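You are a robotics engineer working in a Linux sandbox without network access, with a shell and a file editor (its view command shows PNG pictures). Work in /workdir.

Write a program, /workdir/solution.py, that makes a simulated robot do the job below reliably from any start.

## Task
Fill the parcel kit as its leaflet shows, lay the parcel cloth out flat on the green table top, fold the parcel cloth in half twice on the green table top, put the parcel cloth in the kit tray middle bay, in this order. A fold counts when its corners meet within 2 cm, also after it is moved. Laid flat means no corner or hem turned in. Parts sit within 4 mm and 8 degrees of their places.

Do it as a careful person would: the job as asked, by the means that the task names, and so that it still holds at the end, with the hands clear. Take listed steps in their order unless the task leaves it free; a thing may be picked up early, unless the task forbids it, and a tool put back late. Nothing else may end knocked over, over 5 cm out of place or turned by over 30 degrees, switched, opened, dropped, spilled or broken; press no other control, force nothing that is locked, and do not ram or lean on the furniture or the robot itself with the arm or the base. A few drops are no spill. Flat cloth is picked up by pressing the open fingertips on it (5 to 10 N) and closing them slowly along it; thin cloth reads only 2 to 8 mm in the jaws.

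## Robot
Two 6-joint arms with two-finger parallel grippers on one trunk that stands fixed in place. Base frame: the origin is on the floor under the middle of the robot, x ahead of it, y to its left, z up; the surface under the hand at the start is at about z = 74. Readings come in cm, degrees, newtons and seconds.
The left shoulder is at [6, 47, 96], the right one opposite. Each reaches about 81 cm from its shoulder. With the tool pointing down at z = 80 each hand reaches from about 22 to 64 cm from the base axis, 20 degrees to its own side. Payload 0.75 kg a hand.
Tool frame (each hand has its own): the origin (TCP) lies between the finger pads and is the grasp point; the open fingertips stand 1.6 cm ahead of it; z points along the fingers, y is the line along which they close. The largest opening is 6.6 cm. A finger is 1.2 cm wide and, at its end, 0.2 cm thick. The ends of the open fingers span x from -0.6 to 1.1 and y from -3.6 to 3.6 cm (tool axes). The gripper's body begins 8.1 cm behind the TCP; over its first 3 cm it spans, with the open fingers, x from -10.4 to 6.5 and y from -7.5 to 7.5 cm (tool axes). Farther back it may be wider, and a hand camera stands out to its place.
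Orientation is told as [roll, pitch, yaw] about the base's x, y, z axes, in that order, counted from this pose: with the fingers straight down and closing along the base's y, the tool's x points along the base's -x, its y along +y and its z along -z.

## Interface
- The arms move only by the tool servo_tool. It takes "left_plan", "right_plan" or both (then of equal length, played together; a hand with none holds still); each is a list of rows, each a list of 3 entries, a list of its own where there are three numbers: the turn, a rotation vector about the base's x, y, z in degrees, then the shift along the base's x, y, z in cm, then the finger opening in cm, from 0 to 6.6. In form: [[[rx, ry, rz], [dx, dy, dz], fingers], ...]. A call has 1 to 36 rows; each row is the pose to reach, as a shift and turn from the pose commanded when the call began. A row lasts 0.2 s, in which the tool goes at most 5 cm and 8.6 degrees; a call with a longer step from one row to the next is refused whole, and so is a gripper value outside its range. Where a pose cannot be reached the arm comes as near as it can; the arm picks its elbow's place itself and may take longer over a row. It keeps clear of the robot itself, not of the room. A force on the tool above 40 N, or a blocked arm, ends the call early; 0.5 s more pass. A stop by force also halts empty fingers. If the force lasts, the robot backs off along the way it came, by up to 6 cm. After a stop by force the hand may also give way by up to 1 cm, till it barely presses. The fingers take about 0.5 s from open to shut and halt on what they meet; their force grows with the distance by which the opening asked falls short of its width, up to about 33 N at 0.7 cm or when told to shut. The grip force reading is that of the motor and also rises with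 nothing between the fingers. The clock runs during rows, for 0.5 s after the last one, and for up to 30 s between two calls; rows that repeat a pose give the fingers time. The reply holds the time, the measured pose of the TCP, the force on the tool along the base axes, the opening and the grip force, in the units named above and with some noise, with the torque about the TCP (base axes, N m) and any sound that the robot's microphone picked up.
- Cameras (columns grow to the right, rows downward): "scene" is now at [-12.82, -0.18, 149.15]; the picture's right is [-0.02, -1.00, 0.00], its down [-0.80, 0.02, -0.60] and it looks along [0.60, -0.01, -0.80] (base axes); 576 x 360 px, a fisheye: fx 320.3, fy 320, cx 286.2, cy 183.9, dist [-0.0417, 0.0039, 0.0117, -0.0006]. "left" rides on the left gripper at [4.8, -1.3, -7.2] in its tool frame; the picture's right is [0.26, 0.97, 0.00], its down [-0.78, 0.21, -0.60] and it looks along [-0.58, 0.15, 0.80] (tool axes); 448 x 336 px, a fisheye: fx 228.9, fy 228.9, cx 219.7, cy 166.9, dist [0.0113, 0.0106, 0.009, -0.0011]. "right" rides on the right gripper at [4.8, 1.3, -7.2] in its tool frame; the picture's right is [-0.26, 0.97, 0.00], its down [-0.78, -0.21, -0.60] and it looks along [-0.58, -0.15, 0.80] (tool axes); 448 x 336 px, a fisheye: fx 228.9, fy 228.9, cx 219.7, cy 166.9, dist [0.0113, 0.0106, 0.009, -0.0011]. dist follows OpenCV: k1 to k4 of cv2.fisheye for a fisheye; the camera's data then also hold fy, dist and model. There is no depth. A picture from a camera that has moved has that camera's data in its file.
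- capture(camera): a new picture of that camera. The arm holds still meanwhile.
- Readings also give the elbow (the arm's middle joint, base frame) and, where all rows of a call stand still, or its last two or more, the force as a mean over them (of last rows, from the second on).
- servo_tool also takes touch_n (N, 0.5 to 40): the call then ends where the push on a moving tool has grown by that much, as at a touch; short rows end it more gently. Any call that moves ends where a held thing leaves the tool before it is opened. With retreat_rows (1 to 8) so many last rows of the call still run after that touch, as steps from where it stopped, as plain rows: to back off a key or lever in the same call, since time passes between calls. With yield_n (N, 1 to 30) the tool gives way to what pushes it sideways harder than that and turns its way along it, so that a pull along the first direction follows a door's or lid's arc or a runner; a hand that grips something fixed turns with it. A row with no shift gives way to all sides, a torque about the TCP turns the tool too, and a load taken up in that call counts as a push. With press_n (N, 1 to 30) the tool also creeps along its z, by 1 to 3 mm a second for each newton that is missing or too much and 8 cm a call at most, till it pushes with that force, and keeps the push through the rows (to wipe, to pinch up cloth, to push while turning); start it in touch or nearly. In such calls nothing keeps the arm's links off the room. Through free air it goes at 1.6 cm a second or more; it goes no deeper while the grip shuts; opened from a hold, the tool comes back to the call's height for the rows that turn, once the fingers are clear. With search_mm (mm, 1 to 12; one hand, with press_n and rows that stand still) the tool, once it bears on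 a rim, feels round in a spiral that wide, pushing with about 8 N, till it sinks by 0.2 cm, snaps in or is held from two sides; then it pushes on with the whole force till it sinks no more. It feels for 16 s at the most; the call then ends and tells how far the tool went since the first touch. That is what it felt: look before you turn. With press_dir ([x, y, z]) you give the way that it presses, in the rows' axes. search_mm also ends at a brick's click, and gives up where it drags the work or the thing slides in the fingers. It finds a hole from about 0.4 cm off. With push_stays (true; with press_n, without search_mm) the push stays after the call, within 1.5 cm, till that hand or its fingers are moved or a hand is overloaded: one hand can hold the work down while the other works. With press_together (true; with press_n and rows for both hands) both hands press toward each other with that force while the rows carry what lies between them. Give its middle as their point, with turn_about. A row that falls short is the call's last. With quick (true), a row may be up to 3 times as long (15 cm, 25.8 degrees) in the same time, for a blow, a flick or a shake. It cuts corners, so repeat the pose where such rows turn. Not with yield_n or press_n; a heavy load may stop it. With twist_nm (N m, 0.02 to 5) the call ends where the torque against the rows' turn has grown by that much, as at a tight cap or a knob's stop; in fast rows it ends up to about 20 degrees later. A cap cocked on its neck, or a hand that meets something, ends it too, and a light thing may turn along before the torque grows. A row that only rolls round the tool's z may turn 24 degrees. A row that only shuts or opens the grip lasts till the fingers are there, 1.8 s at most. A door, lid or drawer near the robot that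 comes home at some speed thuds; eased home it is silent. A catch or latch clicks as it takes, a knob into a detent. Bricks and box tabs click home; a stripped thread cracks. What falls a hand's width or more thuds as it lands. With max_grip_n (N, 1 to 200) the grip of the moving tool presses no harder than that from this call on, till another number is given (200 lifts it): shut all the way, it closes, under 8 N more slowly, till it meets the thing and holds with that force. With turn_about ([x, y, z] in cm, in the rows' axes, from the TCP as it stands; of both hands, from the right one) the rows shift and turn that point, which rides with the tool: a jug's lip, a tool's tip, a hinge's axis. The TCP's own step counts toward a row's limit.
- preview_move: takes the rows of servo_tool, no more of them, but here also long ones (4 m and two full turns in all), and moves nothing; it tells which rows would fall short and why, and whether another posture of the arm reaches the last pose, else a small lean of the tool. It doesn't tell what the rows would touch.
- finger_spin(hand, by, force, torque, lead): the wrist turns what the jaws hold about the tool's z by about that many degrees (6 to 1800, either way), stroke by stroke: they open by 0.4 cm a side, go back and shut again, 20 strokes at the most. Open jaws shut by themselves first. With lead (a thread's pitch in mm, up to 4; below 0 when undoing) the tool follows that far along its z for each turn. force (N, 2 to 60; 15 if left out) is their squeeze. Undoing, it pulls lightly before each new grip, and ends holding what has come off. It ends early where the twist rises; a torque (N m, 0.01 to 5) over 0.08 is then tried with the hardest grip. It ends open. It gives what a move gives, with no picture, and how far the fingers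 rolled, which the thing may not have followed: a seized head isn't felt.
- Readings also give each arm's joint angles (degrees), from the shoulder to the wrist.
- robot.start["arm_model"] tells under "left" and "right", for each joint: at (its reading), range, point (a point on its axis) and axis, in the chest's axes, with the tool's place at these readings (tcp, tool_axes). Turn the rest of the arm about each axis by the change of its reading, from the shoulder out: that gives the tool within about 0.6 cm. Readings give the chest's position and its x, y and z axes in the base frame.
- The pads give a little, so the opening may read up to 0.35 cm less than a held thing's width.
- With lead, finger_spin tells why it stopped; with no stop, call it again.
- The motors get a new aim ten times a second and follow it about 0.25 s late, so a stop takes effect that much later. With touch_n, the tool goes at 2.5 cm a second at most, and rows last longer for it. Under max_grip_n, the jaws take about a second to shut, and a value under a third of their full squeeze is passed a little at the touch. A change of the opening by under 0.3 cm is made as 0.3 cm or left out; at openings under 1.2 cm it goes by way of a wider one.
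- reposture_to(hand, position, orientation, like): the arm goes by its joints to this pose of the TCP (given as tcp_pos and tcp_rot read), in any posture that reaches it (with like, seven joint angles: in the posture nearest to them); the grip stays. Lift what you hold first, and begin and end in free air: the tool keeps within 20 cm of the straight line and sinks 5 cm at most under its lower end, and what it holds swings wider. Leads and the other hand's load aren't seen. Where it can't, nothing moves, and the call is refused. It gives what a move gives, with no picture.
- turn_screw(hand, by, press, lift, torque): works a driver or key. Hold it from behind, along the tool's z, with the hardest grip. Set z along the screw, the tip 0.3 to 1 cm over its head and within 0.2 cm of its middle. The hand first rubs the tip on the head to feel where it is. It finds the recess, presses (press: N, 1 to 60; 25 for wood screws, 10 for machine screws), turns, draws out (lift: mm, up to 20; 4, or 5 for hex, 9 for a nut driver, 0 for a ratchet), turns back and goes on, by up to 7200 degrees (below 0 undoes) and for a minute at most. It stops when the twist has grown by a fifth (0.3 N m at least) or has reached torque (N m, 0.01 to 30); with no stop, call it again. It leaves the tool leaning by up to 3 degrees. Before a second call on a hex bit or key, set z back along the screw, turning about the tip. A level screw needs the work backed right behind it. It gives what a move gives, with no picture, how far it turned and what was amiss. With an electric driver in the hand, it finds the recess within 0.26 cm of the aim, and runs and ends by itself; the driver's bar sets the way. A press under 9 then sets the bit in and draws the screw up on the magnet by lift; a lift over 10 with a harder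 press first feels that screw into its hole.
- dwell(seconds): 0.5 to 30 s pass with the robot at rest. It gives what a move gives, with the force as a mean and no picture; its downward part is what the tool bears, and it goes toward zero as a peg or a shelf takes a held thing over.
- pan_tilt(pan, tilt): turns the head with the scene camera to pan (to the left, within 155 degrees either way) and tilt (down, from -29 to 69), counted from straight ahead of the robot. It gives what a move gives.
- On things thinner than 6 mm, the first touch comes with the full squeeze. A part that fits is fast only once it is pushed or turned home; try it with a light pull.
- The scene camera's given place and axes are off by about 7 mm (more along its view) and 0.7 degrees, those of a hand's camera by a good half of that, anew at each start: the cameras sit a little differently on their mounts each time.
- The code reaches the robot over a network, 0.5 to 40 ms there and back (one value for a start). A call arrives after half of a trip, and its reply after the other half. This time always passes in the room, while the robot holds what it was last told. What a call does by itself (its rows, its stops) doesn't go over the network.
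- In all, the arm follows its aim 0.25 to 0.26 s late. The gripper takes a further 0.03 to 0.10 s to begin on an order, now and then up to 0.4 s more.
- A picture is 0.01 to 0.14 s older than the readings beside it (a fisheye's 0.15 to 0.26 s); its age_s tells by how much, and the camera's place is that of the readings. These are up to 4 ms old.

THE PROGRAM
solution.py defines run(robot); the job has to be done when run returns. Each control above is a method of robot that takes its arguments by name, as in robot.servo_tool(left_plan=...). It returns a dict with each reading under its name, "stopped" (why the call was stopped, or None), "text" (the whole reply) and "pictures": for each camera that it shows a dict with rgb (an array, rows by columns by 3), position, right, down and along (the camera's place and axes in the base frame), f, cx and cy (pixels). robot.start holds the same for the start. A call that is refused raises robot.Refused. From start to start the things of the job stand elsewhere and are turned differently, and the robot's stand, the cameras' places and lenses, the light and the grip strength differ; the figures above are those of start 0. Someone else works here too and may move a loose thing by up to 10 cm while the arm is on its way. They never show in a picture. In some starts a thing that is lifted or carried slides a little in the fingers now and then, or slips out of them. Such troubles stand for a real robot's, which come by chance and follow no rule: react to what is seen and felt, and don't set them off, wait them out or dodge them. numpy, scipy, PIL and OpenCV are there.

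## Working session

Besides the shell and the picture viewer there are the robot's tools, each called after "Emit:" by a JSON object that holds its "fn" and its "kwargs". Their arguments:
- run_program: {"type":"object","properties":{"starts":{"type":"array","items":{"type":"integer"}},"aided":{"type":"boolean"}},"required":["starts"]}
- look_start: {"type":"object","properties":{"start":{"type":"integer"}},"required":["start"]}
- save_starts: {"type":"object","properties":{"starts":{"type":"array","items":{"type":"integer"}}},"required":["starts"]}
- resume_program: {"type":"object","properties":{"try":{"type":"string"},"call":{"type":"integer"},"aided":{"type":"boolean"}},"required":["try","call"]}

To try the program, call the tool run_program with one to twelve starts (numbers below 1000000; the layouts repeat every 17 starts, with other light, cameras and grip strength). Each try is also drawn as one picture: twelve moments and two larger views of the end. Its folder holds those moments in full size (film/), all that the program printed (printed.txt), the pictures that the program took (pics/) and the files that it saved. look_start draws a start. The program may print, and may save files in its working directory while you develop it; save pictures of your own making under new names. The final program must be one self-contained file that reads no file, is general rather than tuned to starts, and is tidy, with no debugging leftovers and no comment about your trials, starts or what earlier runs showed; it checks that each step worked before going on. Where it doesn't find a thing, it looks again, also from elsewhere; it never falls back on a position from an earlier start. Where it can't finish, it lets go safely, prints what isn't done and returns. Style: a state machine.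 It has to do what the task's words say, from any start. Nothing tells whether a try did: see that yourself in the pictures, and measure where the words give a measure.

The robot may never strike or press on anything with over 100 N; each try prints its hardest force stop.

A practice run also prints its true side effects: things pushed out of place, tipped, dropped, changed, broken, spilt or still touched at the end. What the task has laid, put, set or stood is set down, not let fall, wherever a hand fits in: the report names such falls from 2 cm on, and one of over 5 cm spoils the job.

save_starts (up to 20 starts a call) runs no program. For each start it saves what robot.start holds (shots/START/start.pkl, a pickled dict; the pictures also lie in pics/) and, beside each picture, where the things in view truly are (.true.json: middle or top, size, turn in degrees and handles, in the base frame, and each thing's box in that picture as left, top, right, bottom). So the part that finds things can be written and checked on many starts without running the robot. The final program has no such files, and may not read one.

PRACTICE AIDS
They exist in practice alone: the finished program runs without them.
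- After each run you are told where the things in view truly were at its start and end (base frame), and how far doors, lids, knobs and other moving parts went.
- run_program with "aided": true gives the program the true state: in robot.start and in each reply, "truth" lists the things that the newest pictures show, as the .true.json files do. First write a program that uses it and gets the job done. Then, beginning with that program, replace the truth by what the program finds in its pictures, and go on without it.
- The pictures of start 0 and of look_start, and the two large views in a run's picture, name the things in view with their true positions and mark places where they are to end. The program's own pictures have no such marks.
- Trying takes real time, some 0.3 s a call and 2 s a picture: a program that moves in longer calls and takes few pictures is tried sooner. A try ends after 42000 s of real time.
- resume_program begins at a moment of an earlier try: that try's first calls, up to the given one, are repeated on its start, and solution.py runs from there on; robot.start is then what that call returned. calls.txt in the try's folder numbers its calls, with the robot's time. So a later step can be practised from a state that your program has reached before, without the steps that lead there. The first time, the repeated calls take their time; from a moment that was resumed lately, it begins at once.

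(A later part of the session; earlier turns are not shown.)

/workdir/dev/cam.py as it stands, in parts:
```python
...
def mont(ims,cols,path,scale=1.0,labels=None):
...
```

```bash
cd /workdir && cat dev/tops.py; cat dev/m.py; grep -E "stretch|lifted|lay |RETRY" runs/022_start91/log.txt | cut -c1-260 | head -12; cat dev/e11.py | cut -c1-220
```

```text
# usage: tops.py run starts scale [max]  -> rows of top views
import sys,glob; sys.path.insert(0,'/workdir/dev')
from cam import *
run,starts,scale=sys.argv[1],eval(sys.argv[2]),float(sys.argv[3]); n=int(sys.argv[4]) if len(sys.argv)>4 else 6
ims=[];names=[]
for s in starts:
    fs=sorted(glob.glob(f'/workdir/runs/{run}_start{s}/dbg/*_top.jpg'))[:n]
    for k in range(n):
        ims.append(np.array(Image.open(fs[k]).convert('RGB')) if k<len(fs) else np.zeros((390,390,3),np.uint8)); names.append('%d %s'%(s,fs[k].split('/')[-1][:4]) if k<len(fs) else '')
mont(ims,n,'/workdir/pics/a.png',scale,names)
# usage: m.py run cols scale pattern...   montage of dbg pictures
import sys,glob; sys.path.insert(0,'/workdir/dev')
from cam import *
run,cols,scale=sys.argv[1],int(sys.argv[2]),float(sys.argv[3])
fs=[f for p in sys.argv[4:] for f in sorted(glob.glob(f'/workdir/runs/{run}/{p}' if '/' in p else f'/workdir/runs/{run}/dbg/*{p}*'))]
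mont([np.array(Image.open(f).convert('RGB')) for f in fs],cols,'/workdir/pics/a.png',scale,[f.split('/')[-3][-8:]+' '+f.split('/')[-1] for f in fs]);print(len(fs))
[37 91] RETRY a move was stopped: stopped in row 6 (left hand): the force on the tool passed its limit at 40 N (the readings are from after the stop); the commanded pose is now the measured one
[108 279] lifted 0 ((left 4.40 0.21) (right 4.40 0.21))
[114 290] stretch 36.39 (0.19 0.19 0.25 0.83 1.74)
[114 290] lay 36.39 1.00 23.37 26.10 True 0 -2.50 (P(25.80 25.22 75.74|x -21.6|z -0.129 0.051 -0.990) P(26.50 -11.26 75.93|x 46.4|z -0.443 -0.466 -0.766))
[139 341] lifted 0 ((left 4.40 0.24) (right 4.40 1.29))
[145 353] stretch 42.21 (0.07 0.03 0.08 0.00 0.03)
[145 353] lay 42.21 1.00 24.92 23.00 True 0 -2.50 (P(27.33 28.06 75.74|x -14.8|z -0.135 0.036 -0.990) P(27.97 -14.48 75.93|x -75.1|z -0.165 0.621 -0.766))
[164 403] lifted 0 ((left 4.40 0.24) (right 4.40 0.21))
[174 419] stretch 41.63 (0.16 0.08 0.06 0.16 0.09 0.04 0.15 0.09 0.17)
[174 419] lay 41.63 1.00 24.92 23.00 True 0 0 (P(27.92 30.05 75.64|x 89.8|z 0.000 0.070 -0.998) P(27.91 -11.52 75.71|x -149.8|z -0.296 -0.172 -0.940))
[199 476] lifted 0 ((left 4.40 0.21) (right 4.40 1.08))
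[201 484] RETRY the cloth has left the fingers
# ---- dev: quick clear, draw-out, fold and slide-and-tow experiments
import os, time, traceback, json
def bias(job):
    A, B = [], []
    for t in job.finder.parts:
        c = [np.array(u['centre']) for u in dbg.STATE.get('truth') or [] if u['name'] == t.shape.name]
        if t.T is not None and c:
            c = min(c, key=lambda p: norm(p - t.middle))
            if norm(c - t.middle) < 2.5: A.append(c[:2]); B.append(t.middle[:2])
    if len(A) > 3:
        A, B = np.array(A), np.array(B); a, b = A - A.mean(0), B - B.mean(0)
        ang = np.degrees(np.arctan2((a[:, 0] * b[:, 1] - a[:, 1] * b[:, 0]).sum(), (a * b).sum()))
        R = turn(2, ang); dbg.BIAS[0] = pose(np.r_[B.mean(0), 0] - R @ np.r_[A.mean(0), 0], R); log('BIAS', len(A), ang, B.mean(0) - A.mean(0))
def clear(job):
    rig, f, kit = job.rig, job.finder, job.kit; L, R = rig.arms
    todo = [t for t in [f.black, f.pink] + f.parts if t.T is not None and t.middle[0] < 64 and abs(t.middle[1] - 8) < (44 if isinstance(t.shape, Block) else 36)]
    dump = {L: pose((25, 84, 92), tool(60)), R: pose((25, -92, 92), tool(-60))}
    for _ in range(14):
        jobs = {}
        for arm in (L, R):
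            for t in sorted(todo, key=lambda t: norm(t.middle - arm.shoulder)):
                w = kit.picks(arm, t) if all(t is not o for o, _ in jobs.values()) else None
                if w and all(apart(arm.balls(w[0][1], OPEN), o.balls(T, OPEN)) > 6 for o, (_, T) in jobs.items()): jobs[arm] = (t, w[0][1]); break
        if not jobs: break
        try:
            for a, (t, T) in jobs.items(): a.grip = wide(t.shape); todo.remove(t)
            rig.go_all({a: backed(T, 6) for a, (t, T) in jobs.items()})
            rig.glide({a: [T] for a, (t, T) in jobs.items()}, 2.5); rig.fingers({a: 0 for a in jobs})
            log('clear', [(t.shape.name, a.width) for a, (t, T) in jobs.items()])
            for a, (t, T) in jobs.items(): t.T = None
            rig.glide({a: [shifted(T, 17 * Z)] for a, (t, T) in jobs.items()}, 4)
            rig.go_all({a: dump[a] for a in jobs}); rig.fingers({a: OPEN for a in jobs})
        except Retry as e:
            log('RETRY', e); rig.fingers({a: OPEN for a in rig.arms}); [rig.rise(a) for a in rig.arms]
    for slot in kit.slots: slot.thing = True
    return 'inspect'

def ticket():
    "a number that no other start of this run has drawn"
    d = '/workdir/dev/tickets/' + os.path.basename(os.getcwd())[:3]; os.makedirs(d, exist_ok=True)
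    for k in range(99):
        try: os.close(os.open(f'{d}/{k}', os.O_CREAT | os.O_EXCL)); return k
        except FileExistsError: pass

def true_flat():
    C, t = dbg.own(), dbg.tc()
    if C is None: return None
    d = lambda i, j: norm(C[i] - C[j])
    return min(d(0, 3), d(1, 2)) > 39.3 and min(d(0, 1), d(2, 3)) > 27.4 and t['lies_open'] > 0.93
def inspect(job):
    c = job.cloth
    if not hasattr(c, 'ticket'):
        k = c.ticket = ticket(); c.kind = 'AB'[k % 2]
        c.V = {'opening': (5.5, 4.6)[k // 2 % 2], 'span': (33, 35.5)[k // 4 % 2], 'trace': 1} | ({'fold y': (5, 3), 'hold': -5} if c.kind == 'B' else {})
        log('XP VARIANT', c.kind, c.V)
    dbg.V.update(c.V)
    if c.kind == 'B': dbg.V['fold y'] = max(5, c.wall + 24) + np.array([0, -1.5])
    n = c.inspect()
    if c.folds == 0:
        flat = true_flat(); log('XP verdict', n, 'true flat', flat)
        rough = not c.outline.fault(c.SIZES[0], 2.2, 3.5, False)
        if n == 'fold' and flat is False and c.rounds < 4: n = 'spread'
        if n == 'spread' and (flat or rough and c.rounds >= 4): n = 'fold'
    return n
def fold_over(job):
    return job.cloth.fold_again() if job.cloth.kind == 'B' else job.cloth.fold_over()
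def survey(job):
    job.survey(); bias(job); return 'clear'
CAP = 85
def run(robot):
    global T0
    if (again := dbg.resumed(robot, globals())): job, state = again
    else: job, state = Job(robot), 'wake'
    T0 = time.time(); dbg.V.update({'quick': 1, 'keep': 1, 'go on': 1})
    def wrap_state(name, f):
        def g(job):
            if time.time() - T0 > 60 * CAP and name not in ('finish', 'check', 'stow') or name == 'spread' and time.time() - T0 > 60 * (CAP - 25):
                log('TIME UP'); dbg.status('end'); return 'done'
            try:
                n = f(job); log('did', name, 'min', (time.time() - T0) / 60)
                return n
            except Retry:
                if name == 'check': log('XP failed', traceback.format_exc()[-200:]); return 'finish'
                raise
            except Exception as e:
                log('EXCEPTION', traceback.format_exc()); raise Retry('EXCEPTION ' + repr(e)[:80])
        return g
    Job.STATES = {k: wrap_state(k, f) for k, f in (Job.STATES | {'clear': clear, 'survey': survey, 'inspect': inspect, 'fold over': fold_over}).items()}
    Job.PATIENCE = {'kit': 14, 'cloth': 30}; job.run(state); log('REAL MIN', (time.time() - T0) / 60, 'cpu', time.process_time())
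```

```bash
cd /workdir && cat > dev/tops2.py <<'EOF'
# usage: tops2.py run "starts" "indices" cols scale -> chosen top views
import sys,glob; sys.path.insert(0,'/workdir/dev')
from cam import *
run,starts,idx,cols,scale=sys.argv[1],eval(sys.argv[2]),eval(sys.argv[3]),int(sys.argv[4]),float(sys.argv[5])
ims=[];names=[]
for s in starts:
    fs=sorted(glob.glob(f'/workdir/runs/{run}_start{s}/dbg/*_top.jpg'))
    for k in idx:
        if k<len(fs): ims.append(np.array(Image.open(fs[k]).convert('RGB'))[30:360]); names.append('%d %s'%(s,fs[k].split('/')[-1][:4]))
mont(ims,cols,'/workdir/pics/a.png',scale,names)
EOF
python3 dev/tops2.py 022 "[87,88,90,91,93,94,95,96,97,98]" "[1,2]" 4 1.0
```

```text
(no output)
```

View /workdir/pics/a.png

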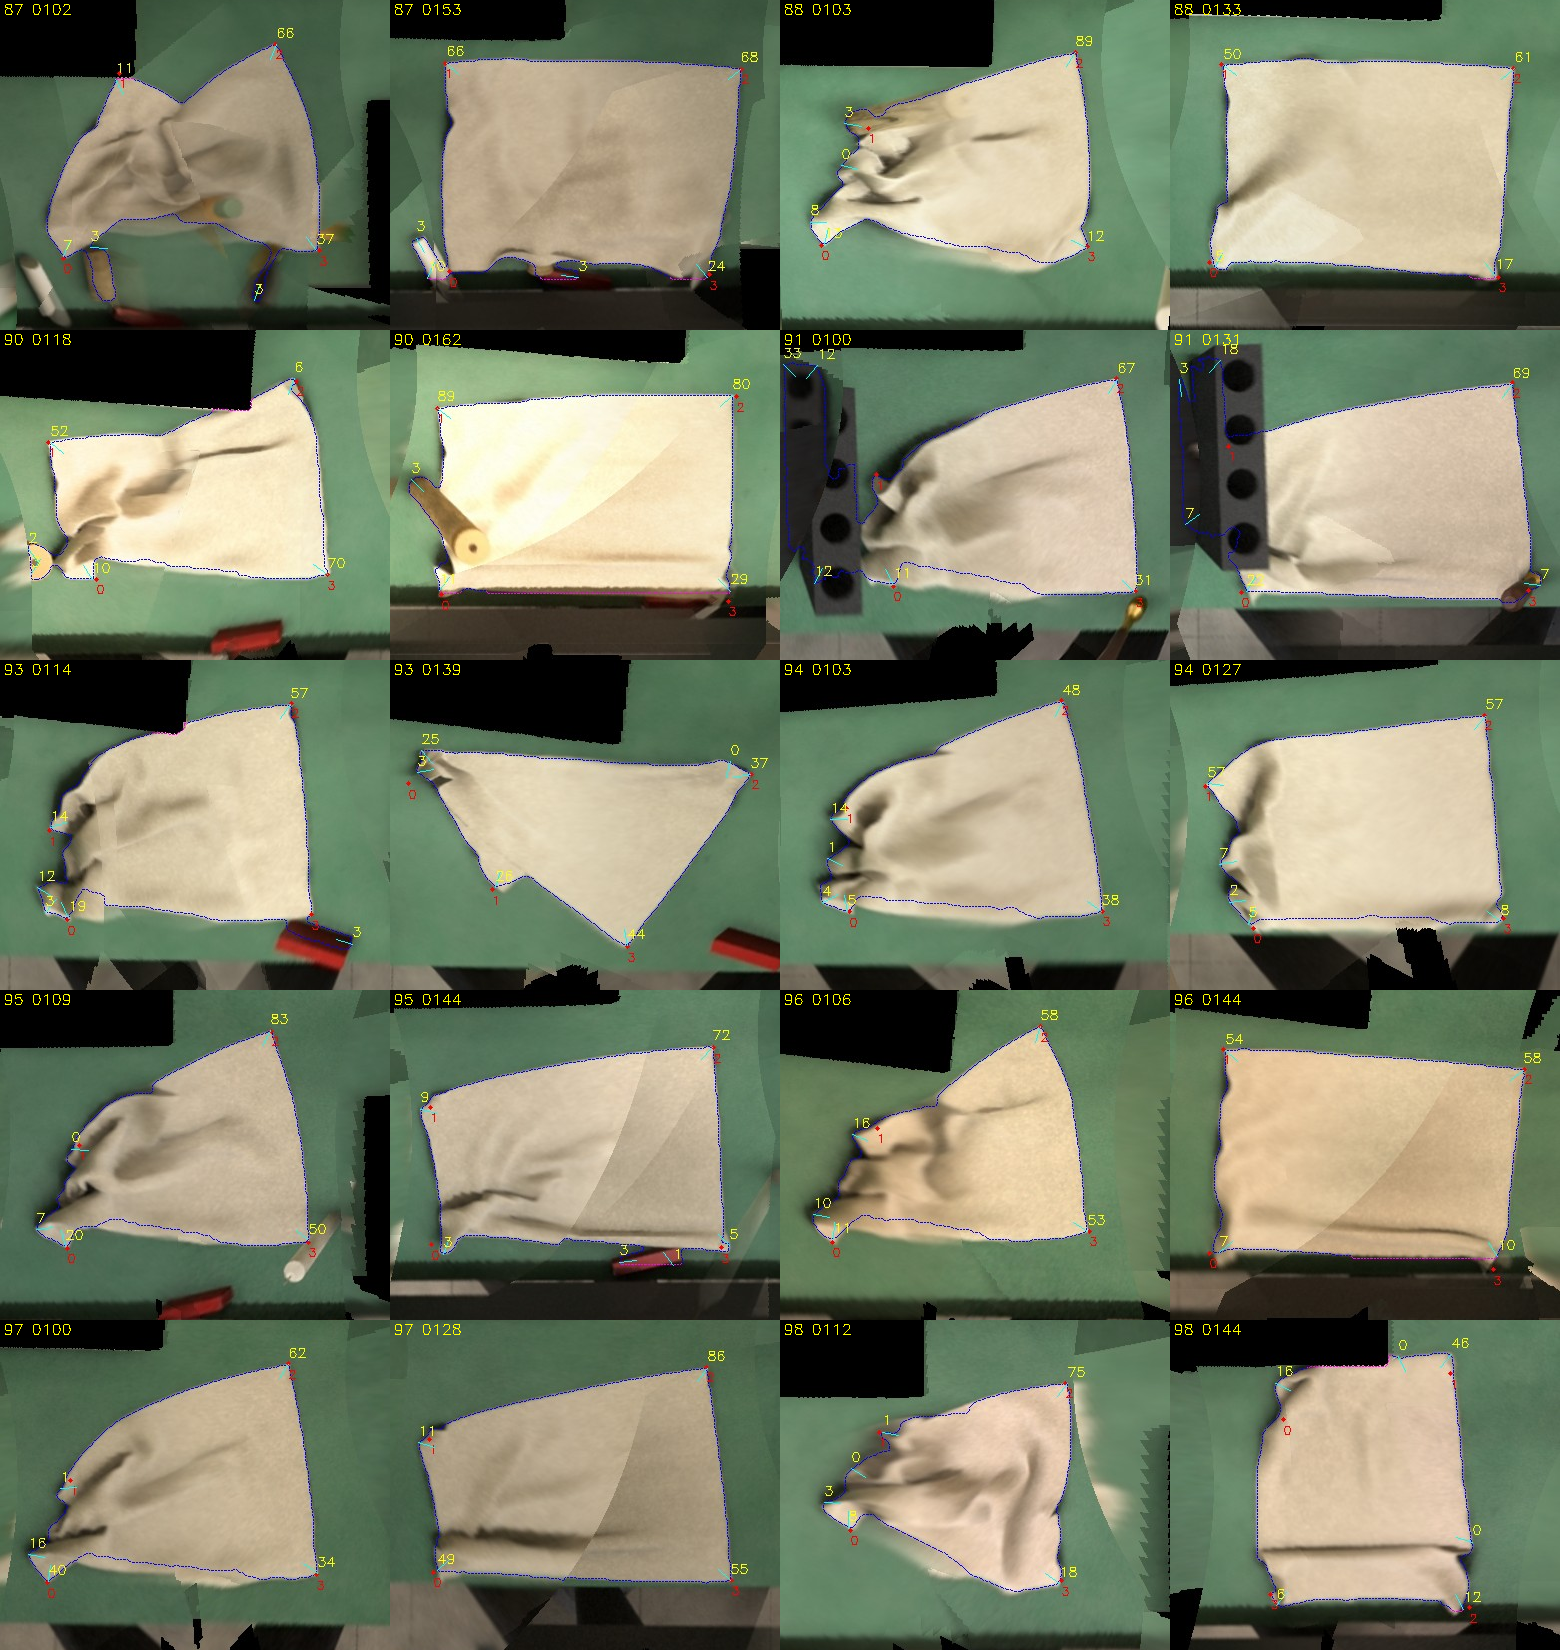

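```bash
cd /workdir && python3 - <<'EOF'
import sys,glob; sys.path.insert(0,'/workdir/dev')
from cam import *
ims=[];names=[]
for s in (92,94,96,97):
    fs=sorted(glob.glob(f'/workdir/runs/022_start{s}/dbg/*_top.jpg'))
    for k in (0,1):
        n=int(fs[k].split('/')[-1][:4])
        if k==0: ims.append(cv2.resize(np.array(Image.open(fs[k]).convert('RGB'))[60:330,30:360],(410,336))); names.append('%d top'%s)
        l=[f for f in sorted(glob.glob(f'/workdir/runs/022_start{s}/dbg/*_v-left.jpg')) if int(f.split('/')[-1][:4])<=n][-1]
        ims.append(np.array(Image.open(l).convert('RGB'))); names.append('%d %s'%(s,l[-15:]))
    l=[f for f in sorted(glob.glob(f'/workdir/runs/022_start{s}/dbg/*_v-left.jpg')) if int(f.split('/')[-1][:4])>n][0]
    ims.append(np.array(Image.open(l).convert('RGB'))); names.append('%d %s'%(s,l[-15:]))
mont(ims,4,'/workdir/pics/a.png',0.95,names)
EOF
```

```text
(no output)
```

View /workdir/pics/a.png

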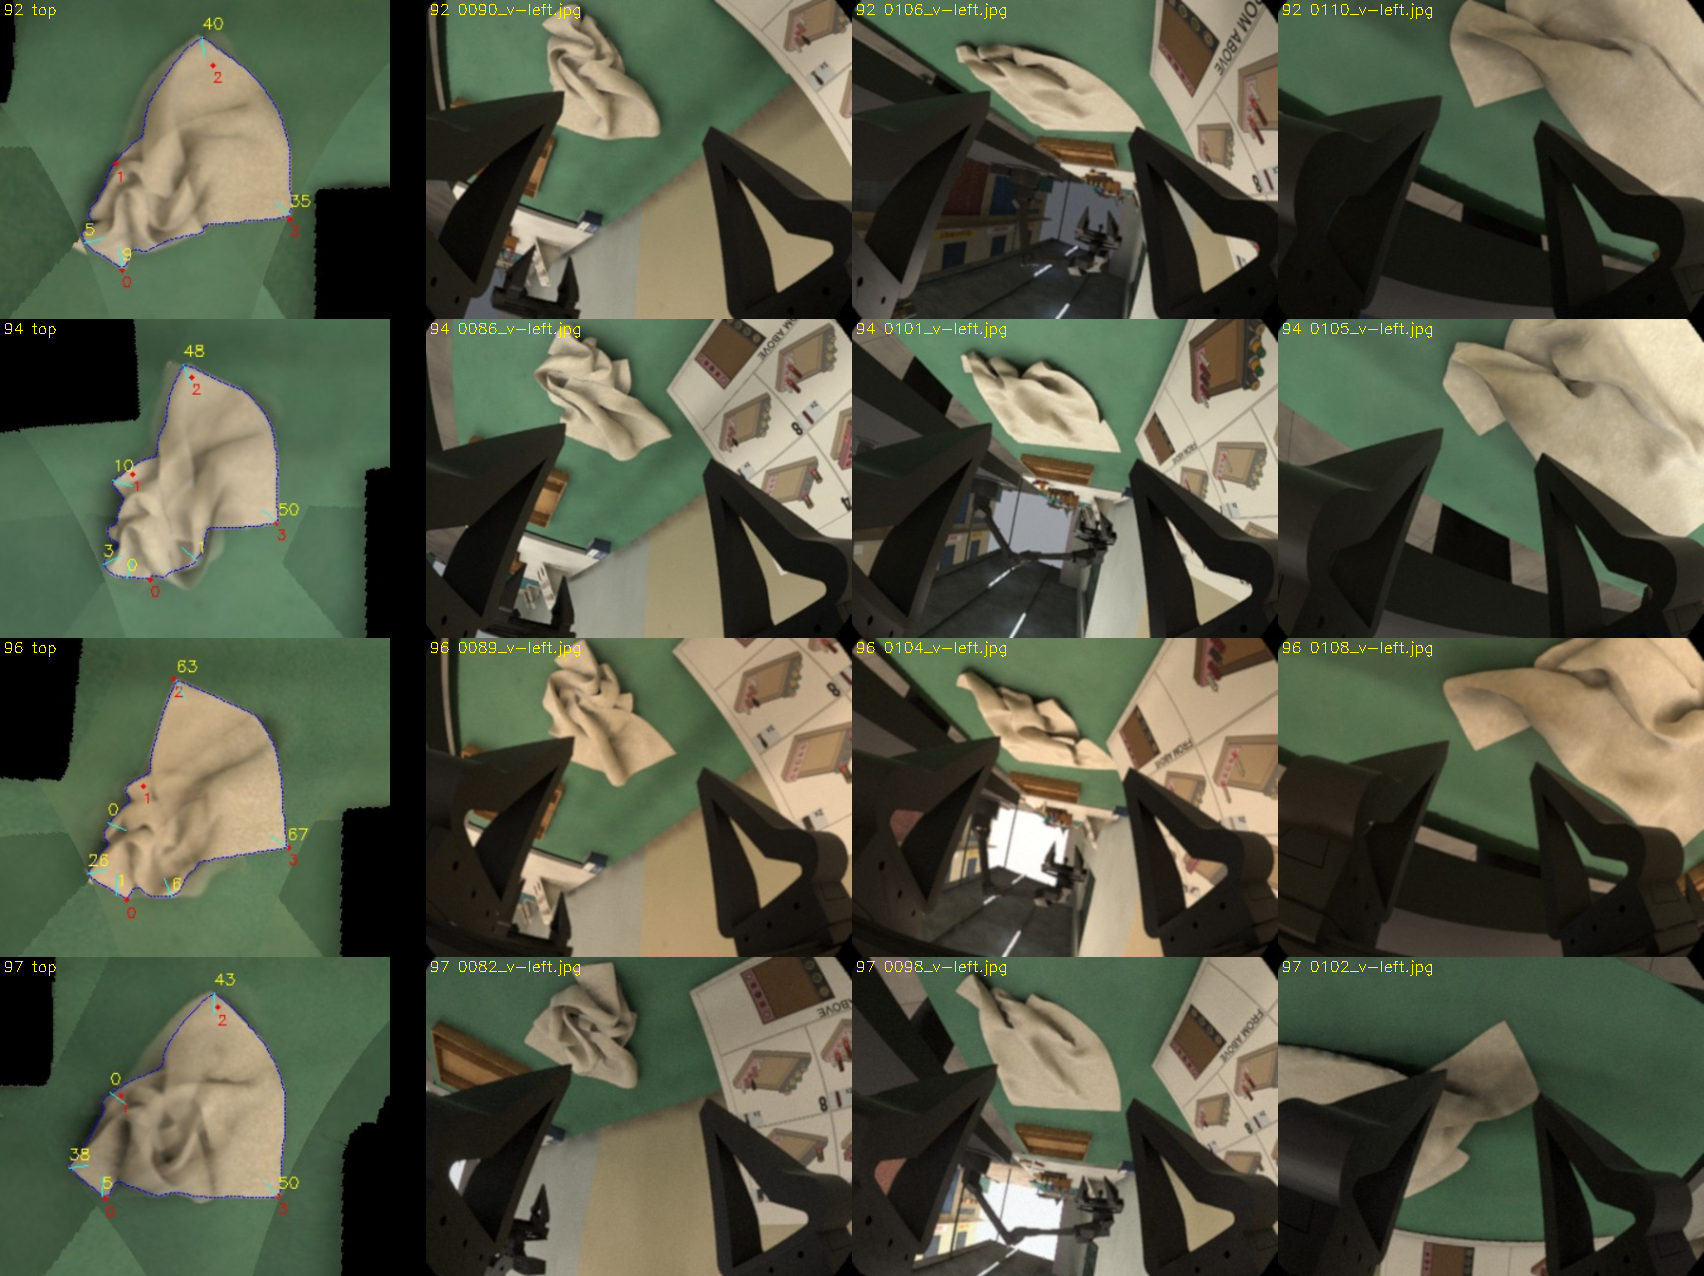

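```bash
cd /workdir
cp -r src src_023; cat dev/ck.py; cat dev/t52.py; cat dev/t49.py; grep -n "def \|^class " src/d_rig.py src/a_base.py | cut -c1-170; diff <(sed -n '/^def grazing/,/^def upright/p' src_022/g_cloth.py) <(sed -n '/^def grazing/,/^def upright/p' src/g_cloth.py)
```

```text
# load a checkpoint offline: job=load('009_start15',36)
import sys,pickle,json,glob,time; sys.path.insert(0,'/workdir/dev')
import dbg; dbg.QUIET[0]=True
import lib; from lib import *
from PIL import Image
from cam import mont
class R:
    class Refused(Exception): pass
def load(run,n):
    fs=sorted(glob.glob(f'/workdir/runs/{run}/keep/ck*.pkl')); f=[f for f in fs if int(f[-8:-4])<=n][-1]
    return dbg.restore(f,R(),vars(lib))[0]
def shot(job,run,name):
    """the program's picture pics/NAME as a view"""
    p=json.load(open(f'/workdir/runs/{run}/pics/{name}.json')); p['rgb']=np.array(Image.open(f'/workdir/runs/{run}/pics/{name}.png').convert('RGB')); return p
def view_at(run,n,width=6.6,job=None):
    d=f'/workdir/runs/{run}'; caps=[int(l.split()[0]) for l in open(d+'/calls.txt') if ' capture' in l]
    pics=[f.split('/')[-1][:-4] for f in sorted(glob.glob(d+'/pics/*.png')) if '/000_' not in f]
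    job=job or load(run,n-1); name=pics[caps.index(n)]; p=shot(job,run,name)
    if 'scene' in name: return job,View(p,job.rig.calibration.scene if job.rig.calibration else camera_pose(p),job.rig.reference)
    a=getattr(job.rig,name[4:]); m0=job.rig.calibration.mounts[job.rig.arms.index(a)]
    st=pickle.load(open(f'/workdir/shots/{int(run.split("start")[1])}/start.pkl','rb')); a0=Arm(a.name,st)
    off=pos(camera_pose(st['pictures'][a.name]))-pos(a0.fk(a0.q)@m0)
    a.q=a.ik(shifted(camera_pose(p),-off)@inv(m0))[0]
    v=View(p,a.tcp@a.mount,job.rig.reference); v.arm=a; v.hide_fingers(a.tcp,width); return job,v
from ck import *
import sys
dbg.ECHO[0]=True
job=load(sys.argv[1],int(sys.argv[2])); c=job.cloth
c.lift_crease=lambda *a:None
t=time.time(); c.fold(); print(time.time()-t)
m=on_table(c.expected.mean(0))
class O:
    def quad(s): return np.array([m+a*7.3*X+b*20.6*Y for a,b in ((1,1),(1,-1),(-1,-1),(-1,1))])
c.outline=O(); job.finder.cloth.T=None; c.fold_over=lambda:print('no'); c.fold_again(); print(time.time()-t, c.board,c.wall,apply(job.finder.leaflet.T,[[0,-21,0]]))
# the new cloth states on the kinematic stand-in with a drawn cloth
exec(open('/workdir/dev/t22.py').read().split('for s in eval')[0])
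for s in eval(sys.argv[1]):
    job=fake.make(G,s); R=job.rig.robot; c=job.cloth; print('==',s,'front',job.finder.front,'board %.1f wall %.1f leaflet end'%(c.board,c.wall),apply(job.finder.leaflet.T,[[0,-21,0]])[0,:2],flush=True)
    c.hands.stretch=lambda p:36.8
    f=job.finder.front; least=f+(1.3 if f<20 else 2.5); near=np.clip(c.board-SHORT-4.4,least,max(23,least))
    if 'heap' in sys.argv:
        t=next(t for t in R.truth if t['name']=='parcel cloth'); P=np.array(t['corners']+t['own_corners'])[:,:2]; R.poly=cv2.convexHull(np.float32(P))[:,0]
        step(job,'inspect'); print(step(job,'draw out'),got('draw way',lambda a:(a[1],a[3])),got('dragged',lambda a:[round(b[2]) for b in a[1]])); L.clear()
        if c.bared is not None:
            a,b=c.bared; R.poly=np.array([a+(-2,2,0),b+(-2,-2,0),b+(20,0,0),b+(27,10,0),a+(17,-6,0)]); step(job,'inspect'); print(step(job,'spread'),got('lay',lambda a:(a[1:8],tilts(a[8])))); L.clear()
    for kind in [k for k in 'AB' if k in sys.argv]:
        dbg.V.clear(); dbg.V.update({'fold y':max(5,c.wall+24)+np.array([0,-1.5]),'hold':-5} if kind=='B' else {}); c.folds=c.slides=0; c.rounds=1
        Rz=turn(2,float(s%5-2)*1.5); R.poly=rect(on_table((near+SHORT/2,9.3)),Rz@X*SHORT,Rz@Y*LONG); c.expect(R.poly.mean(0),X*SHORT,Y*LONG); c.tail=X; c.pinched=R.poly; c.spans=[36]
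        c.smoothed=True; step(job,'inspect'); print(' ',kind,step(job,'fold'),got('fold way',lambda a:(a[2],a[3])),end=' '); t=[a[2] for a in L if a[0]=='fold way'][-1]; L.clear()
        R.poly=rect(on_table(t)+(SHORT/4-.4)*X,15*X,42.3*Y); step(job,'inspect')
        if kind=='B': c.fold_over,keep=(lambda:'no'),c.fold_over; job.STATES['again']=lambda j:c.fold_again(); print(step(job,'again'),got('fold again way',lambda a:(a[2],a[3],tilts(a[4])))); c.fold_over=keep
        else: print(step(job,'fold over'),got('fold over way',lambda a:(a[2],a[3],tilts(a[4]))))
        L.clear()
        if c.folds!=2: continue
        R.poly=rect(on_table(c.expected.mean(0)),15.6*np.cross(Z,c.closed),21*c.closed); step(job,'inspect')
        print('   ',step(job,'stow')[:12],step(job,'slide'),got('slide way',lambda a:(a[1],a[4],a[6],np.int32(a[5]).tolist())),got('dragged',lambda a:round(a[1][0][2])),end=' '); L.clear()
        if not c.slides: print(); continue
        R.poly=rect(on_table(c.expected.mean(0)),15.6*np.cross(Z,c.closed),21*c.closed); step(job,'inspect')
        print(step(job,'stow'),got('packet',lambda a:a[1:]),got('stow way',lambda a:(a[2],tilts(a[3]))),step(job,'check')[:12]); L.clear()
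src/d_rig.py:3:class Thing:
src/d_rig.py:6:    def __init__(self, shape, T=None):
src/d_rig.py:10:    def distance(self, points):
src/d_rig.py:14:    def middle(self):
src/d_rig.py:18:    def top(self):
src/d_rig.py:22:    def standing(self):
src/d_rig.py:26:class Rig:
src/d_rig.py:29:    def __init__(self, robot):
src/d_rig.py:35:    def other(self, arm):
src/d_rig.py:38:    def call(self, name, **arguments):
src/d_rig.py:55:    def follow(self, paths, free=True, openings=None, cloth=None, **options):
src/d_rig.py:99:    def rows(arm, poses, grips):
src/d_rig.py:111:    def must(self, paths, **options):
src/d_rig.py:116:    def slide(self, arm, *poses, step=3.0, **options):
src/d_rig.py:121:    def way(arm, poses, step):
src/d_rig.py:127:    def glide(self, stops, step=2.0, force=0, **options):
src/d_rig.py:148:    def settle(self, arm, T, point=(0, 0, 0), within=0.06):
src/d_rig.py:157:    def fingers(self, openings, force=200, step=OPEN):
src/d_rig.py:172:    def clearance(self, arm, poses, opening=None, ignore=(), alone=False, loaded=False):
src/d_rig.py:193:    def effort(self, arm, poses, starts, opening, ignore):
src/d_rig.py:207:    def route(self, arm, goal, ignore=()):
src/d_rig.py:212:        def raised(T, height):
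src/d_rig.py:217:        def ways():
src/d_rig.py:246:    def go(self, arm, goal, ignore=()):
src/d_rig.py:249:    def go_all(self, goals):
src/d_rig.py:264:    def rise(self, arm):
src/d_rig.py:271:    def park(self, *arms):
src/d_rig.py:276:    def picture(self, arm=None):
src/d_rig.py:297:    def viewpoint(self, arm, target, distance, yaws=range(-165, 181, 15), pitches=(15, 0, 30, -15, -30, -45),
src/d_rig.py:312:def apart(one, two):
src/a_base.py:25:class Retry(Exception):
src/a_base.py:31:def rot(vector):
src/a_base.py:35:def rotvec(R):
src/a_base.py:43:def turn(axis, angle):
src/a_base.py:55:def pose(p=(0, 0, 0), R=np.eye(3)):
src/a_base.py:62:def inv(T):
src/a_base.py:66:def pos(T):
src/a_base.py:70:def apply(T, points):
src/a_base.py:75:def shifted(T, by):
src/a_base.py:79:def norm(v):
src/a_base.py:83:def unit(v):
src/a_base.py:87:def heading(v):
src/a_base.py:91:def wrap(angle, period=360):
src/a_base.py:95:def on_table(xy, height=0.0):
src/a_base.py:100:def tool(yaw, pitch=0.0, roll=0.0):
src/a_base.py:105:def swing(a, b):
src/a_base.py:111:def mesh(*axes):
src/a_base.py:115:def around(centre, radius, step):
src/a_base.py:123:def finger_points(opening, depths):
src/a_base.py:135:def lowest_tip(poses, opening=0.0):
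src/a_base.py:139:def backed(poses, distance):
src/a_base.py:143:class Arm:
src/a_base.py:150:    def __init__(self, name, start):
src/a_base.py:176:    def read(self, reply):
src/a_base.py:183:    def joints(self):
src/a_base.py:187:    def tcp(self):
src/a_base.py:190:    def chain(self, q):
src/a_base.py:199:    def fk(self, q):
src/a_base.py:202:    def ik(self, T):
src/a_base.py:218:    def balls(self, T, opening):
src/a_base.py:228:    def hand(self, T):
src/a_base.py:233:    def line(self, A, B, step=3.0):
src/a_base.py:239:    def sweep(self, a, b):
src/a_base.py:246:    def weight(self, q):
src/a_base.py:259:    def pressing(self, q, force):
src/a_base.py:264:    def commands(self, path):
src/a_base.py:282:    def learn(self, moved):
src/a_base.py:303:    def resync(self):
src/a_base.py:308:    def distrust(self):
src/a_base.py:313:def nudged(T, by):
src/a_base.py:317:def eased(rows):
src/a_base.py:323:def camera_pose(picture):
1,4c1,4
< def grazing(tips, onward, length, run):
<     """Stops that sweep hanging cloth over the table, from so far before the place for its tips, and then lay it down."""
<     ahead = np.r_[-run, 2.5 - run, np.array([0.11, 0.47, 0.77, 0.93, 1]) * (length + 0.5)]
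<     heights = np.r_[length + 5.2, length + 2.8, np.array([0.84, 0.6, 0.3, 0.1, 0]) * length + 0.7]
---
> def grazing(tips, onward, length, run, drag):
>     """Stops that sweep hanging cloth over the table, from so far before the place for its tips, lay it down and drag it taut."""
>     ahead = np.r_[-run, 2.5 - run, np.array([0.11, 0.47, 0.77, 0.93, 1]) * (length + 0.5), length + np.linspace(0.5, drag + 0.6, 4)[1:]]
>     heights = np.r_[length + 4.2, length + 1.8, np.array([0.84, 0.6, 0.3, 0.1, 0, 0, 0, 0]) * length + 0.9]
```

```bash
cd /workdir && sed -n 55,147p src/d_rig.py; sed -n 172,206p src/d_rig.py; sed -n 123,138p src/a_base.py; sed -n 259,263p src/a_base.py; grep -l "view\*\|view%\|view0" dev/*.py
```

```text
    def follow(self, paths, free=True, openings=None, cloth=None, **options):
        """Plays joint paths together, the fingers going evenly to any openings; free: nothing is to be touched.

        With cloth ("held" or "pressed") the move goes on after a finger has lost touch with it.
        """
        count = max(len(path) for path in paths.values()) + 1
        grips = {arm: np.full(count, arm.grip) for arm in paths}
        for arm, opening in (openings or {}).items():
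            arm.grip = opening
            grips[arm] = np.interp(np.arange(count), (-1, count - 2), (arm.width, opening)).clip(0, OPEN)
        paths = {arm: np.vstack([path] + [path[-1]] * (count - len(path))) for arm, path in paths.items()}
        plans = {arm: arm.commands(path) for arm, path in paths.items()}
        starts, done, shortfalls = {arm: arm.joints for arm in paths}, 0, 0
        while done < count:
            rows = {arm: self.rows(arm, poses[done:done + 36], grips[arm][done:]) for arm, poses in plans.items()}
            length = min(len(r) for r in rows.values())
            reply = self.call("servo_tool", **{arm.name + "_plan": r[:length] for arm, r in rows.items()}, **options)
            slip = cloth and re.search(r"row (\d+).*left the tool", reply["stopped"] or "")
            if slip:
                for arm in paths if cloth == "pressed" else ():
                    arm.command = arm.fk(arm.q)
                done += max(1, min(int(slip[1]), length - 1))
                continue
            if reply["stopped"]:
                return reply["stopped"]
            for arm, r in rows.items():
                spin, shift, _ = r[length - 1]
                arm.command = pose(pos(arm.command) + shift, rot(spin) @ arm.command[:3, :3])
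            if any(norm(pos(arm.command) - pos(arm.fk(arm.q))) > 5 for arm in paths):
                for arm in paths:
                    arm.resync()
                shortfalls += 1
                log('short', done, length, count, [arm.tcp for arm in paths])  # DBG
                if not cloth or shortfalls > 8:
                    return "the arm fell short"
                gaps = sum(norm(pos(poses[done:done + length]) - pos(arm.command)) for arm, poses in plans.items())
                length = min(gaps.argmin() + 2, count - done - 1)
            done += length
        for arm, path in paths.items():
            if free:
                arm.learn(path[-1] - (path[-4] if count > 3 else starts[arm]))
        return None

    @staticmethod
    def rows(arm, poses, grips):
        """Servo rows to as many of these poses as one call can take."""
        rows, last = [], np.zeros(6)
        for T, grip in zip(poses, grips):
            row = np.r_[rotvec(T[:3, :3] @ arm.command[:3, :3].T), pos(T) - pos(arm.command)]
            excess = max(norm(row[:3] - last[:3]) / 8.4, norm(row[3:] - last[3:]) / 4.9)
            if excess > 1 and rows:
                break
            last = row / max(excess, 1)
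            rows.append([last[:3].tolist(), last[3:].tolist(), float(grip)])
        return rows

    def must(self, paths, **options):
        stopped = self.follow(paths, **options)
        if stopped:
            raise Retry(f"a move was stopped: {stopped}")

    def slide(self, arm, *poses, step=3.0, **options):
        """Moves the tool straight through these poses."""
        self.must({arm: self.way(arm, poses, step)}, **options)

    @staticmethod
    def way(arm, poses, step):
        path = np.vstack([arm.line(A, B, step) for A, B in zip([arm.tcp, *poses], poses)])
        if np.abs(np.diff(np.vstack([arm.joints, path]), axis=0)).max() > 40:
            raise Retry(f"the {arm.name} arm cannot go that way")
        return path

    def glide(self, stops, step=2.0, force=0, **options):
        """Moves the tools in step with each other, each straight through its list of poses, pressing down with any force."""
        stops = {arm: [arm.tcp, *poses] for arm, poses in stops.items()}
        legs = {arm: [(A, pos(B) - pos(A), rotvec(B[:3, :3] @ A[:3, :3].T)) for A, B in zip(poses, poses[1:])]
                for arm, poses in stops.items()}
        rows = np.max([[max(norm(shift) / step, norm(spin) / 6, 1e-3) for _, shift, spin in own]
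                       for own in legs.values()], 0)
        ends = np.r_[0, np.cumsum(rows)]
        moments = np.interp(eased(ends[-1]) * ends[-1], ends, np.arange(len(ends)))
        paths = {}
        for arm, own in legs.items():
            index = np.minimum(moments.astype(int), len(own) - 1)
            poses = [pose(pos(own[k][0]) + s * own[k][1], rot(s * own[k][2]) @ own[k][0][:3, :3])
                     for k, s in zip(index, moments - index)]
            paths[arm] = arm.ik(np.array(poses))[0]
            if np.abs(np.diff(np.vstack([arm.joints, paths[arm]]), axis=0)).max() > 40:
                raise Retry(f"the {arm.name} arm cannot go that way")
            if force:
                paths[arm] = np.array([arm.pressing(q, force) for q in paths[arm]])
        self.must(paths, **options)

    def clearance(self, arm, poses, opening=None, ignore=(), alone=False, loaded=False):
        """For each tool pose, the arm's least distance from the things, the stand and the other arm."""
        centres, radii = arm.balls(poses, max(arm.width, arm.grip) if opening is None else opening)
        allowance = 2.0 * (radii == 0)
        if loaded and arm.load:
            skin = arm.load.shape.skin
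            centres = np.concatenate([centres, apply(poses @ arm.held, skin)], -2)
            radii, allowance = (np.r_[values, np.zeros(len(skin))] for values in (radii, allowance))
        above = (centres[..., 2] - radii - TABLE + allowance).min(-1)
        gaps = box_distance(centres - np.mean(STAND, 0), (STAND[1] - STAND[0]) / 2)
        carried = [a.load for a in self.arms]
        for thing in self.things:
            if thing.T is not None and thing not in ignore and thing not in carried:
                near = centres[..., 2] - radii < thing.top + 4
                gaps[near] = np.minimum(gaps[near], thing.distance(centres[near]))
        least = np.minimum((gaps - radii).min(-1), above)
        other = self.other(arm)
        if not alone and norm(pos(other.tcp) - pos(other.park)) > 8:
            least = np.minimum(least, apart((centres, radii), other.balls(other.tcp, other.width)))
        return least

    def effort(self, arm, poses, starts, opening, ignore):
        """What it costs to bring the tool from starts to poses; infinite where it cannot."""
        (q, margin), (q_start, margin_start) = arm.ik(poses), arm.ik(starts)
        margin = np.minimum(margin, margin_start)
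        able = (margin > 1) & (np.abs(q - q_start).max(-1) < 60)
        gaps = np.full(len(poses), np.inf)
        for share in (0,) if starts is poses else (0, 0.25, 1):
            if able.any():
                ways = shifted(poses[able], share * (pos(starts) - pos(poses))[able])
                gaps[able] = np.minimum(gaps[able], self.clearance(arm, ways, opening, ignore, alone=True))
                able &= gaps > 0.05
        return np.where(able, 1.2 * np.maximum(0, 1.8 - gaps) ** 2 + np.maximum(0, 1 - margin / 10)
                        + np.abs(q[:, 5] - arm.joints[5]) / 250, np.inf)

def finger_points(opening, depths):
    """Corners and mid-sides of both wedge-shaped fingers at these tool z."""
    points = []
    for z in depths:
        back = TIP - z
        low, high = max(-0.6 - 0.33 * back, -3.0), min(1.1 + 0.35 * back, 3.5)
        thick = min(0.2 + 0.42 * back, 3.8)
        points.append(mesh(np.linspace(low, high, 3 + int(back / 2)), opening / 2 + np.array([0, thick]), [z]))
    one = np.vstack(points)
    return one, one * [1, -1, 1]


def lowest_tip(poses, opening=0.0):
    return apply(poses, mesh((-0.6, 1.1), (-opening / 2, opening / 2), [TIP]))[..., 2].min(-1)


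    def pressing(self, q, force):
        """The joint angles to aim at so that the tool, held up at q, presses straight down."""
        levers = np.degrees(self.fk(q + 0.01 * np.eye(6))[:, 2, 3] - self.fk(q)[2, 3])
        return q - force * levers * self.trail[1]

dev/cv.py
dev/dbg.py
dev/e1.py
dev/e2.py
dev/e3.py
dev/e4.py
dev/q1.py
dev/t40.py
dev/z2.py
dev/zoom.py
dev/zoom1.py
```

```bash
cd /workdir && cat dev/cv.py | cut -c1-240; cat dev/t22.py | head -24 | cut -c1-240; du -sh runs; df -h /workdir | tail -1
```

```text
# helpers to look at kept cloth views offline
import sys,glob,pickle; sys.path.insert(0,'/workdir/dev')
import dbg; dbg.ECHO[0]=True
from lib import *
from cam import mont
def load(f):
    d=pickle.load(open(f,'rb')); v=View.__new__(View); v.__dict__.update(rgb=d['rgb'],lens=d['lens'],frame=d['frame'],hidden=d['hidden'],reference=d['reference'],maps=None,floor=0.0); v.d=d
    t=next((t for t in d['truth'] if t['name']=='parcel cloth'),None); v.C=apply(d['bias'],np.array(t['own_corners'])) if t else None; v.name=f.split('/')[-3][-9:]+' '+f.split('/')[-1][4:-4]; return v
def views(run,pat): return [load(f) for f in sorted(glob.glob(f'/workdir/runs/{run}/keep/view*_{pat}.pkl'))]
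def ortho(v,c,half=22,step=.1,h=.1,mark=True):
    g=np.arange(half,-half,-step); P=on_table(mesh(g+c[0],g+c[1]),h).reshape(len(g),len(g),3)
    m=v.pixel(P).astype(np.float32); im=cv2.remap(v.rgb,m[...,0],m[...,1],cv2.INTER_LINEAR)
    if mark and v.C is not None:
        for k,p in enumerate(v.C):
            p=v.eye+(p-v.eye)*(TABLE+h-v.eye[2])/(p[2]-v.eye[2]); u=(int((c[1]+half-p[1])/step),int((c[0]+half-p[0])/step)); cv2.circle(im,u,3,(255,0,0),-1); cv2.putText(im,str(k),(u[0]+4,u[1]-4),0,.5,(255,0,0),1)
    return im
def masked(vs,leaf):
    for v in vs:
        for p in LEAFLET.pieces(): v.hide(apply(leaf,p),2)
        for p in TRAY.pieces(): v.hide(apply(v.d['tray'],p),2)
    return vs
def show(o,vs,c,H=27,marks=()):
    st=H/195; g=np.arange(H,-H,-st); P=on_table(mesh(g+c[0],g+c[1]),.15).reshape(len(g),len(g),3); acc=0;w=0
    for v in vs:
        k=v.sees(P)*(1/norm(P-v.eye))**8; acc=acc+k[...,None]*ortho(v,c,H,st,.15,False); w=w+k
    im=np.ascontiguousarray(np.uint8(acc/(w[...,None]+1e-40))[:390,:390]); U=lambda p:(int(round((c[1]+H-p[1])/st)),int(round((c[0]+H-p[0])/st)))
    for p,s in zip(o.rim,o.sure): cv2.circle(im,U(p),0,(0,0,255) if s else (255,0,255))
    if getattr(vs[0],'C',None) is not None:
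        for p in vs[0].C: cv2.circle(im,U(p),3,(255,0,0),-1)
    for k in o.corners()[:6]:
        cv2.line(im,U(k.point),U(k.point+2.3*turn(2,k.inward)[:,0]),(0,255,255),1); cv2.putText(im,'%d'%(100*k.score),U(k.point+(1,0,0)),0,.45,(255,255,0),1)
    for p in marks: cv2.drawMarker(im,U(p),(255,255,255),0,8)
    return im
# the cloth states on the kinematic stand-in with a drawn cloth
import sys,time,os; sys.path.insert(0,'/workdir/dev')
import fake,dbg
G={'__name__':'x'}; exec(compile(open('/workdir/solution.py').read(),'/workdir/solution.py','exec'),G); globals().update({k:v for k,v in G.items() if k[0]!='_'})
dbg.ECHO[0]=False; dbg.QUIET[0]=True; L=[]
G['log']=lambda *a: L.append(a)
def tilts(Ts): return [round(float(np.degrees(np.arccos(-T[2,2])))) for T in Ts or []]
def rect(m,a,b): return np.array([m+s*a/2+t*b/2 for s,t in ((1,1),(1,-1),(-1,-1),(-1,1))])
def step(job,st):
    t0,r0=time.process_time(),job.rig.robot.t
    try: n=job.STATES[st](job)
    except Retry as e: n='RETRY '+str(e)
    return '%s>%s %.0fcpu %.0fs'%(st,n,time.process_time()-t0,job.rig.robot.t-r0)
def got(k,f): 
    r=[f(a) for a in L if a[0]==k]; return dbg.fmt(r)
for s in eval(sys.argv[1]):
    job=fake.make(G,s); R=job.rig.robot; c=job.cloth; print('==',s,'front',job.finder.front,'board %.1f wall %.1f'%(c.board,c.wall),flush=True)
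    c.hands.stretch=lambda p:[37,25,41.5,18][s%4] if 'spans' in sys.argv else 36.8
    c.left_behind=lambda *a: False
    f=job.finder.front; least=f+(1.3 if f<20 else 2.5); near=np.clip(c.board-SHORT-4.4,least,max(23,least))
    if 'heap' in sys.argv:
        t=next(t for t in R.truth if t['name']=='parcel cloth'); P=np.array(t['corners']+t['own_corners'])[:,:2]; R.poly=cv2.convexHull(np.float32(P))[:,0]
        step(job,'inspect'); print(step(job,'spread'),got('lay',lambda a:(a[1:8],tilts(a[8])))); L.clear()
    Rz=turn(2,float(s%5-2)*1.5); R.poly=rect(on_table((near+SHORT/2,9.3)),Rz@X*SHORT,Rz@Y*LONG); c.expect(R.poly.mean(0),X*SHORT,Y*LONG); c.tail=X; c.pinched=R.poly; c.spans=[36]
17G	runs
/dev/vda        252G   19G   63G  24% /
```

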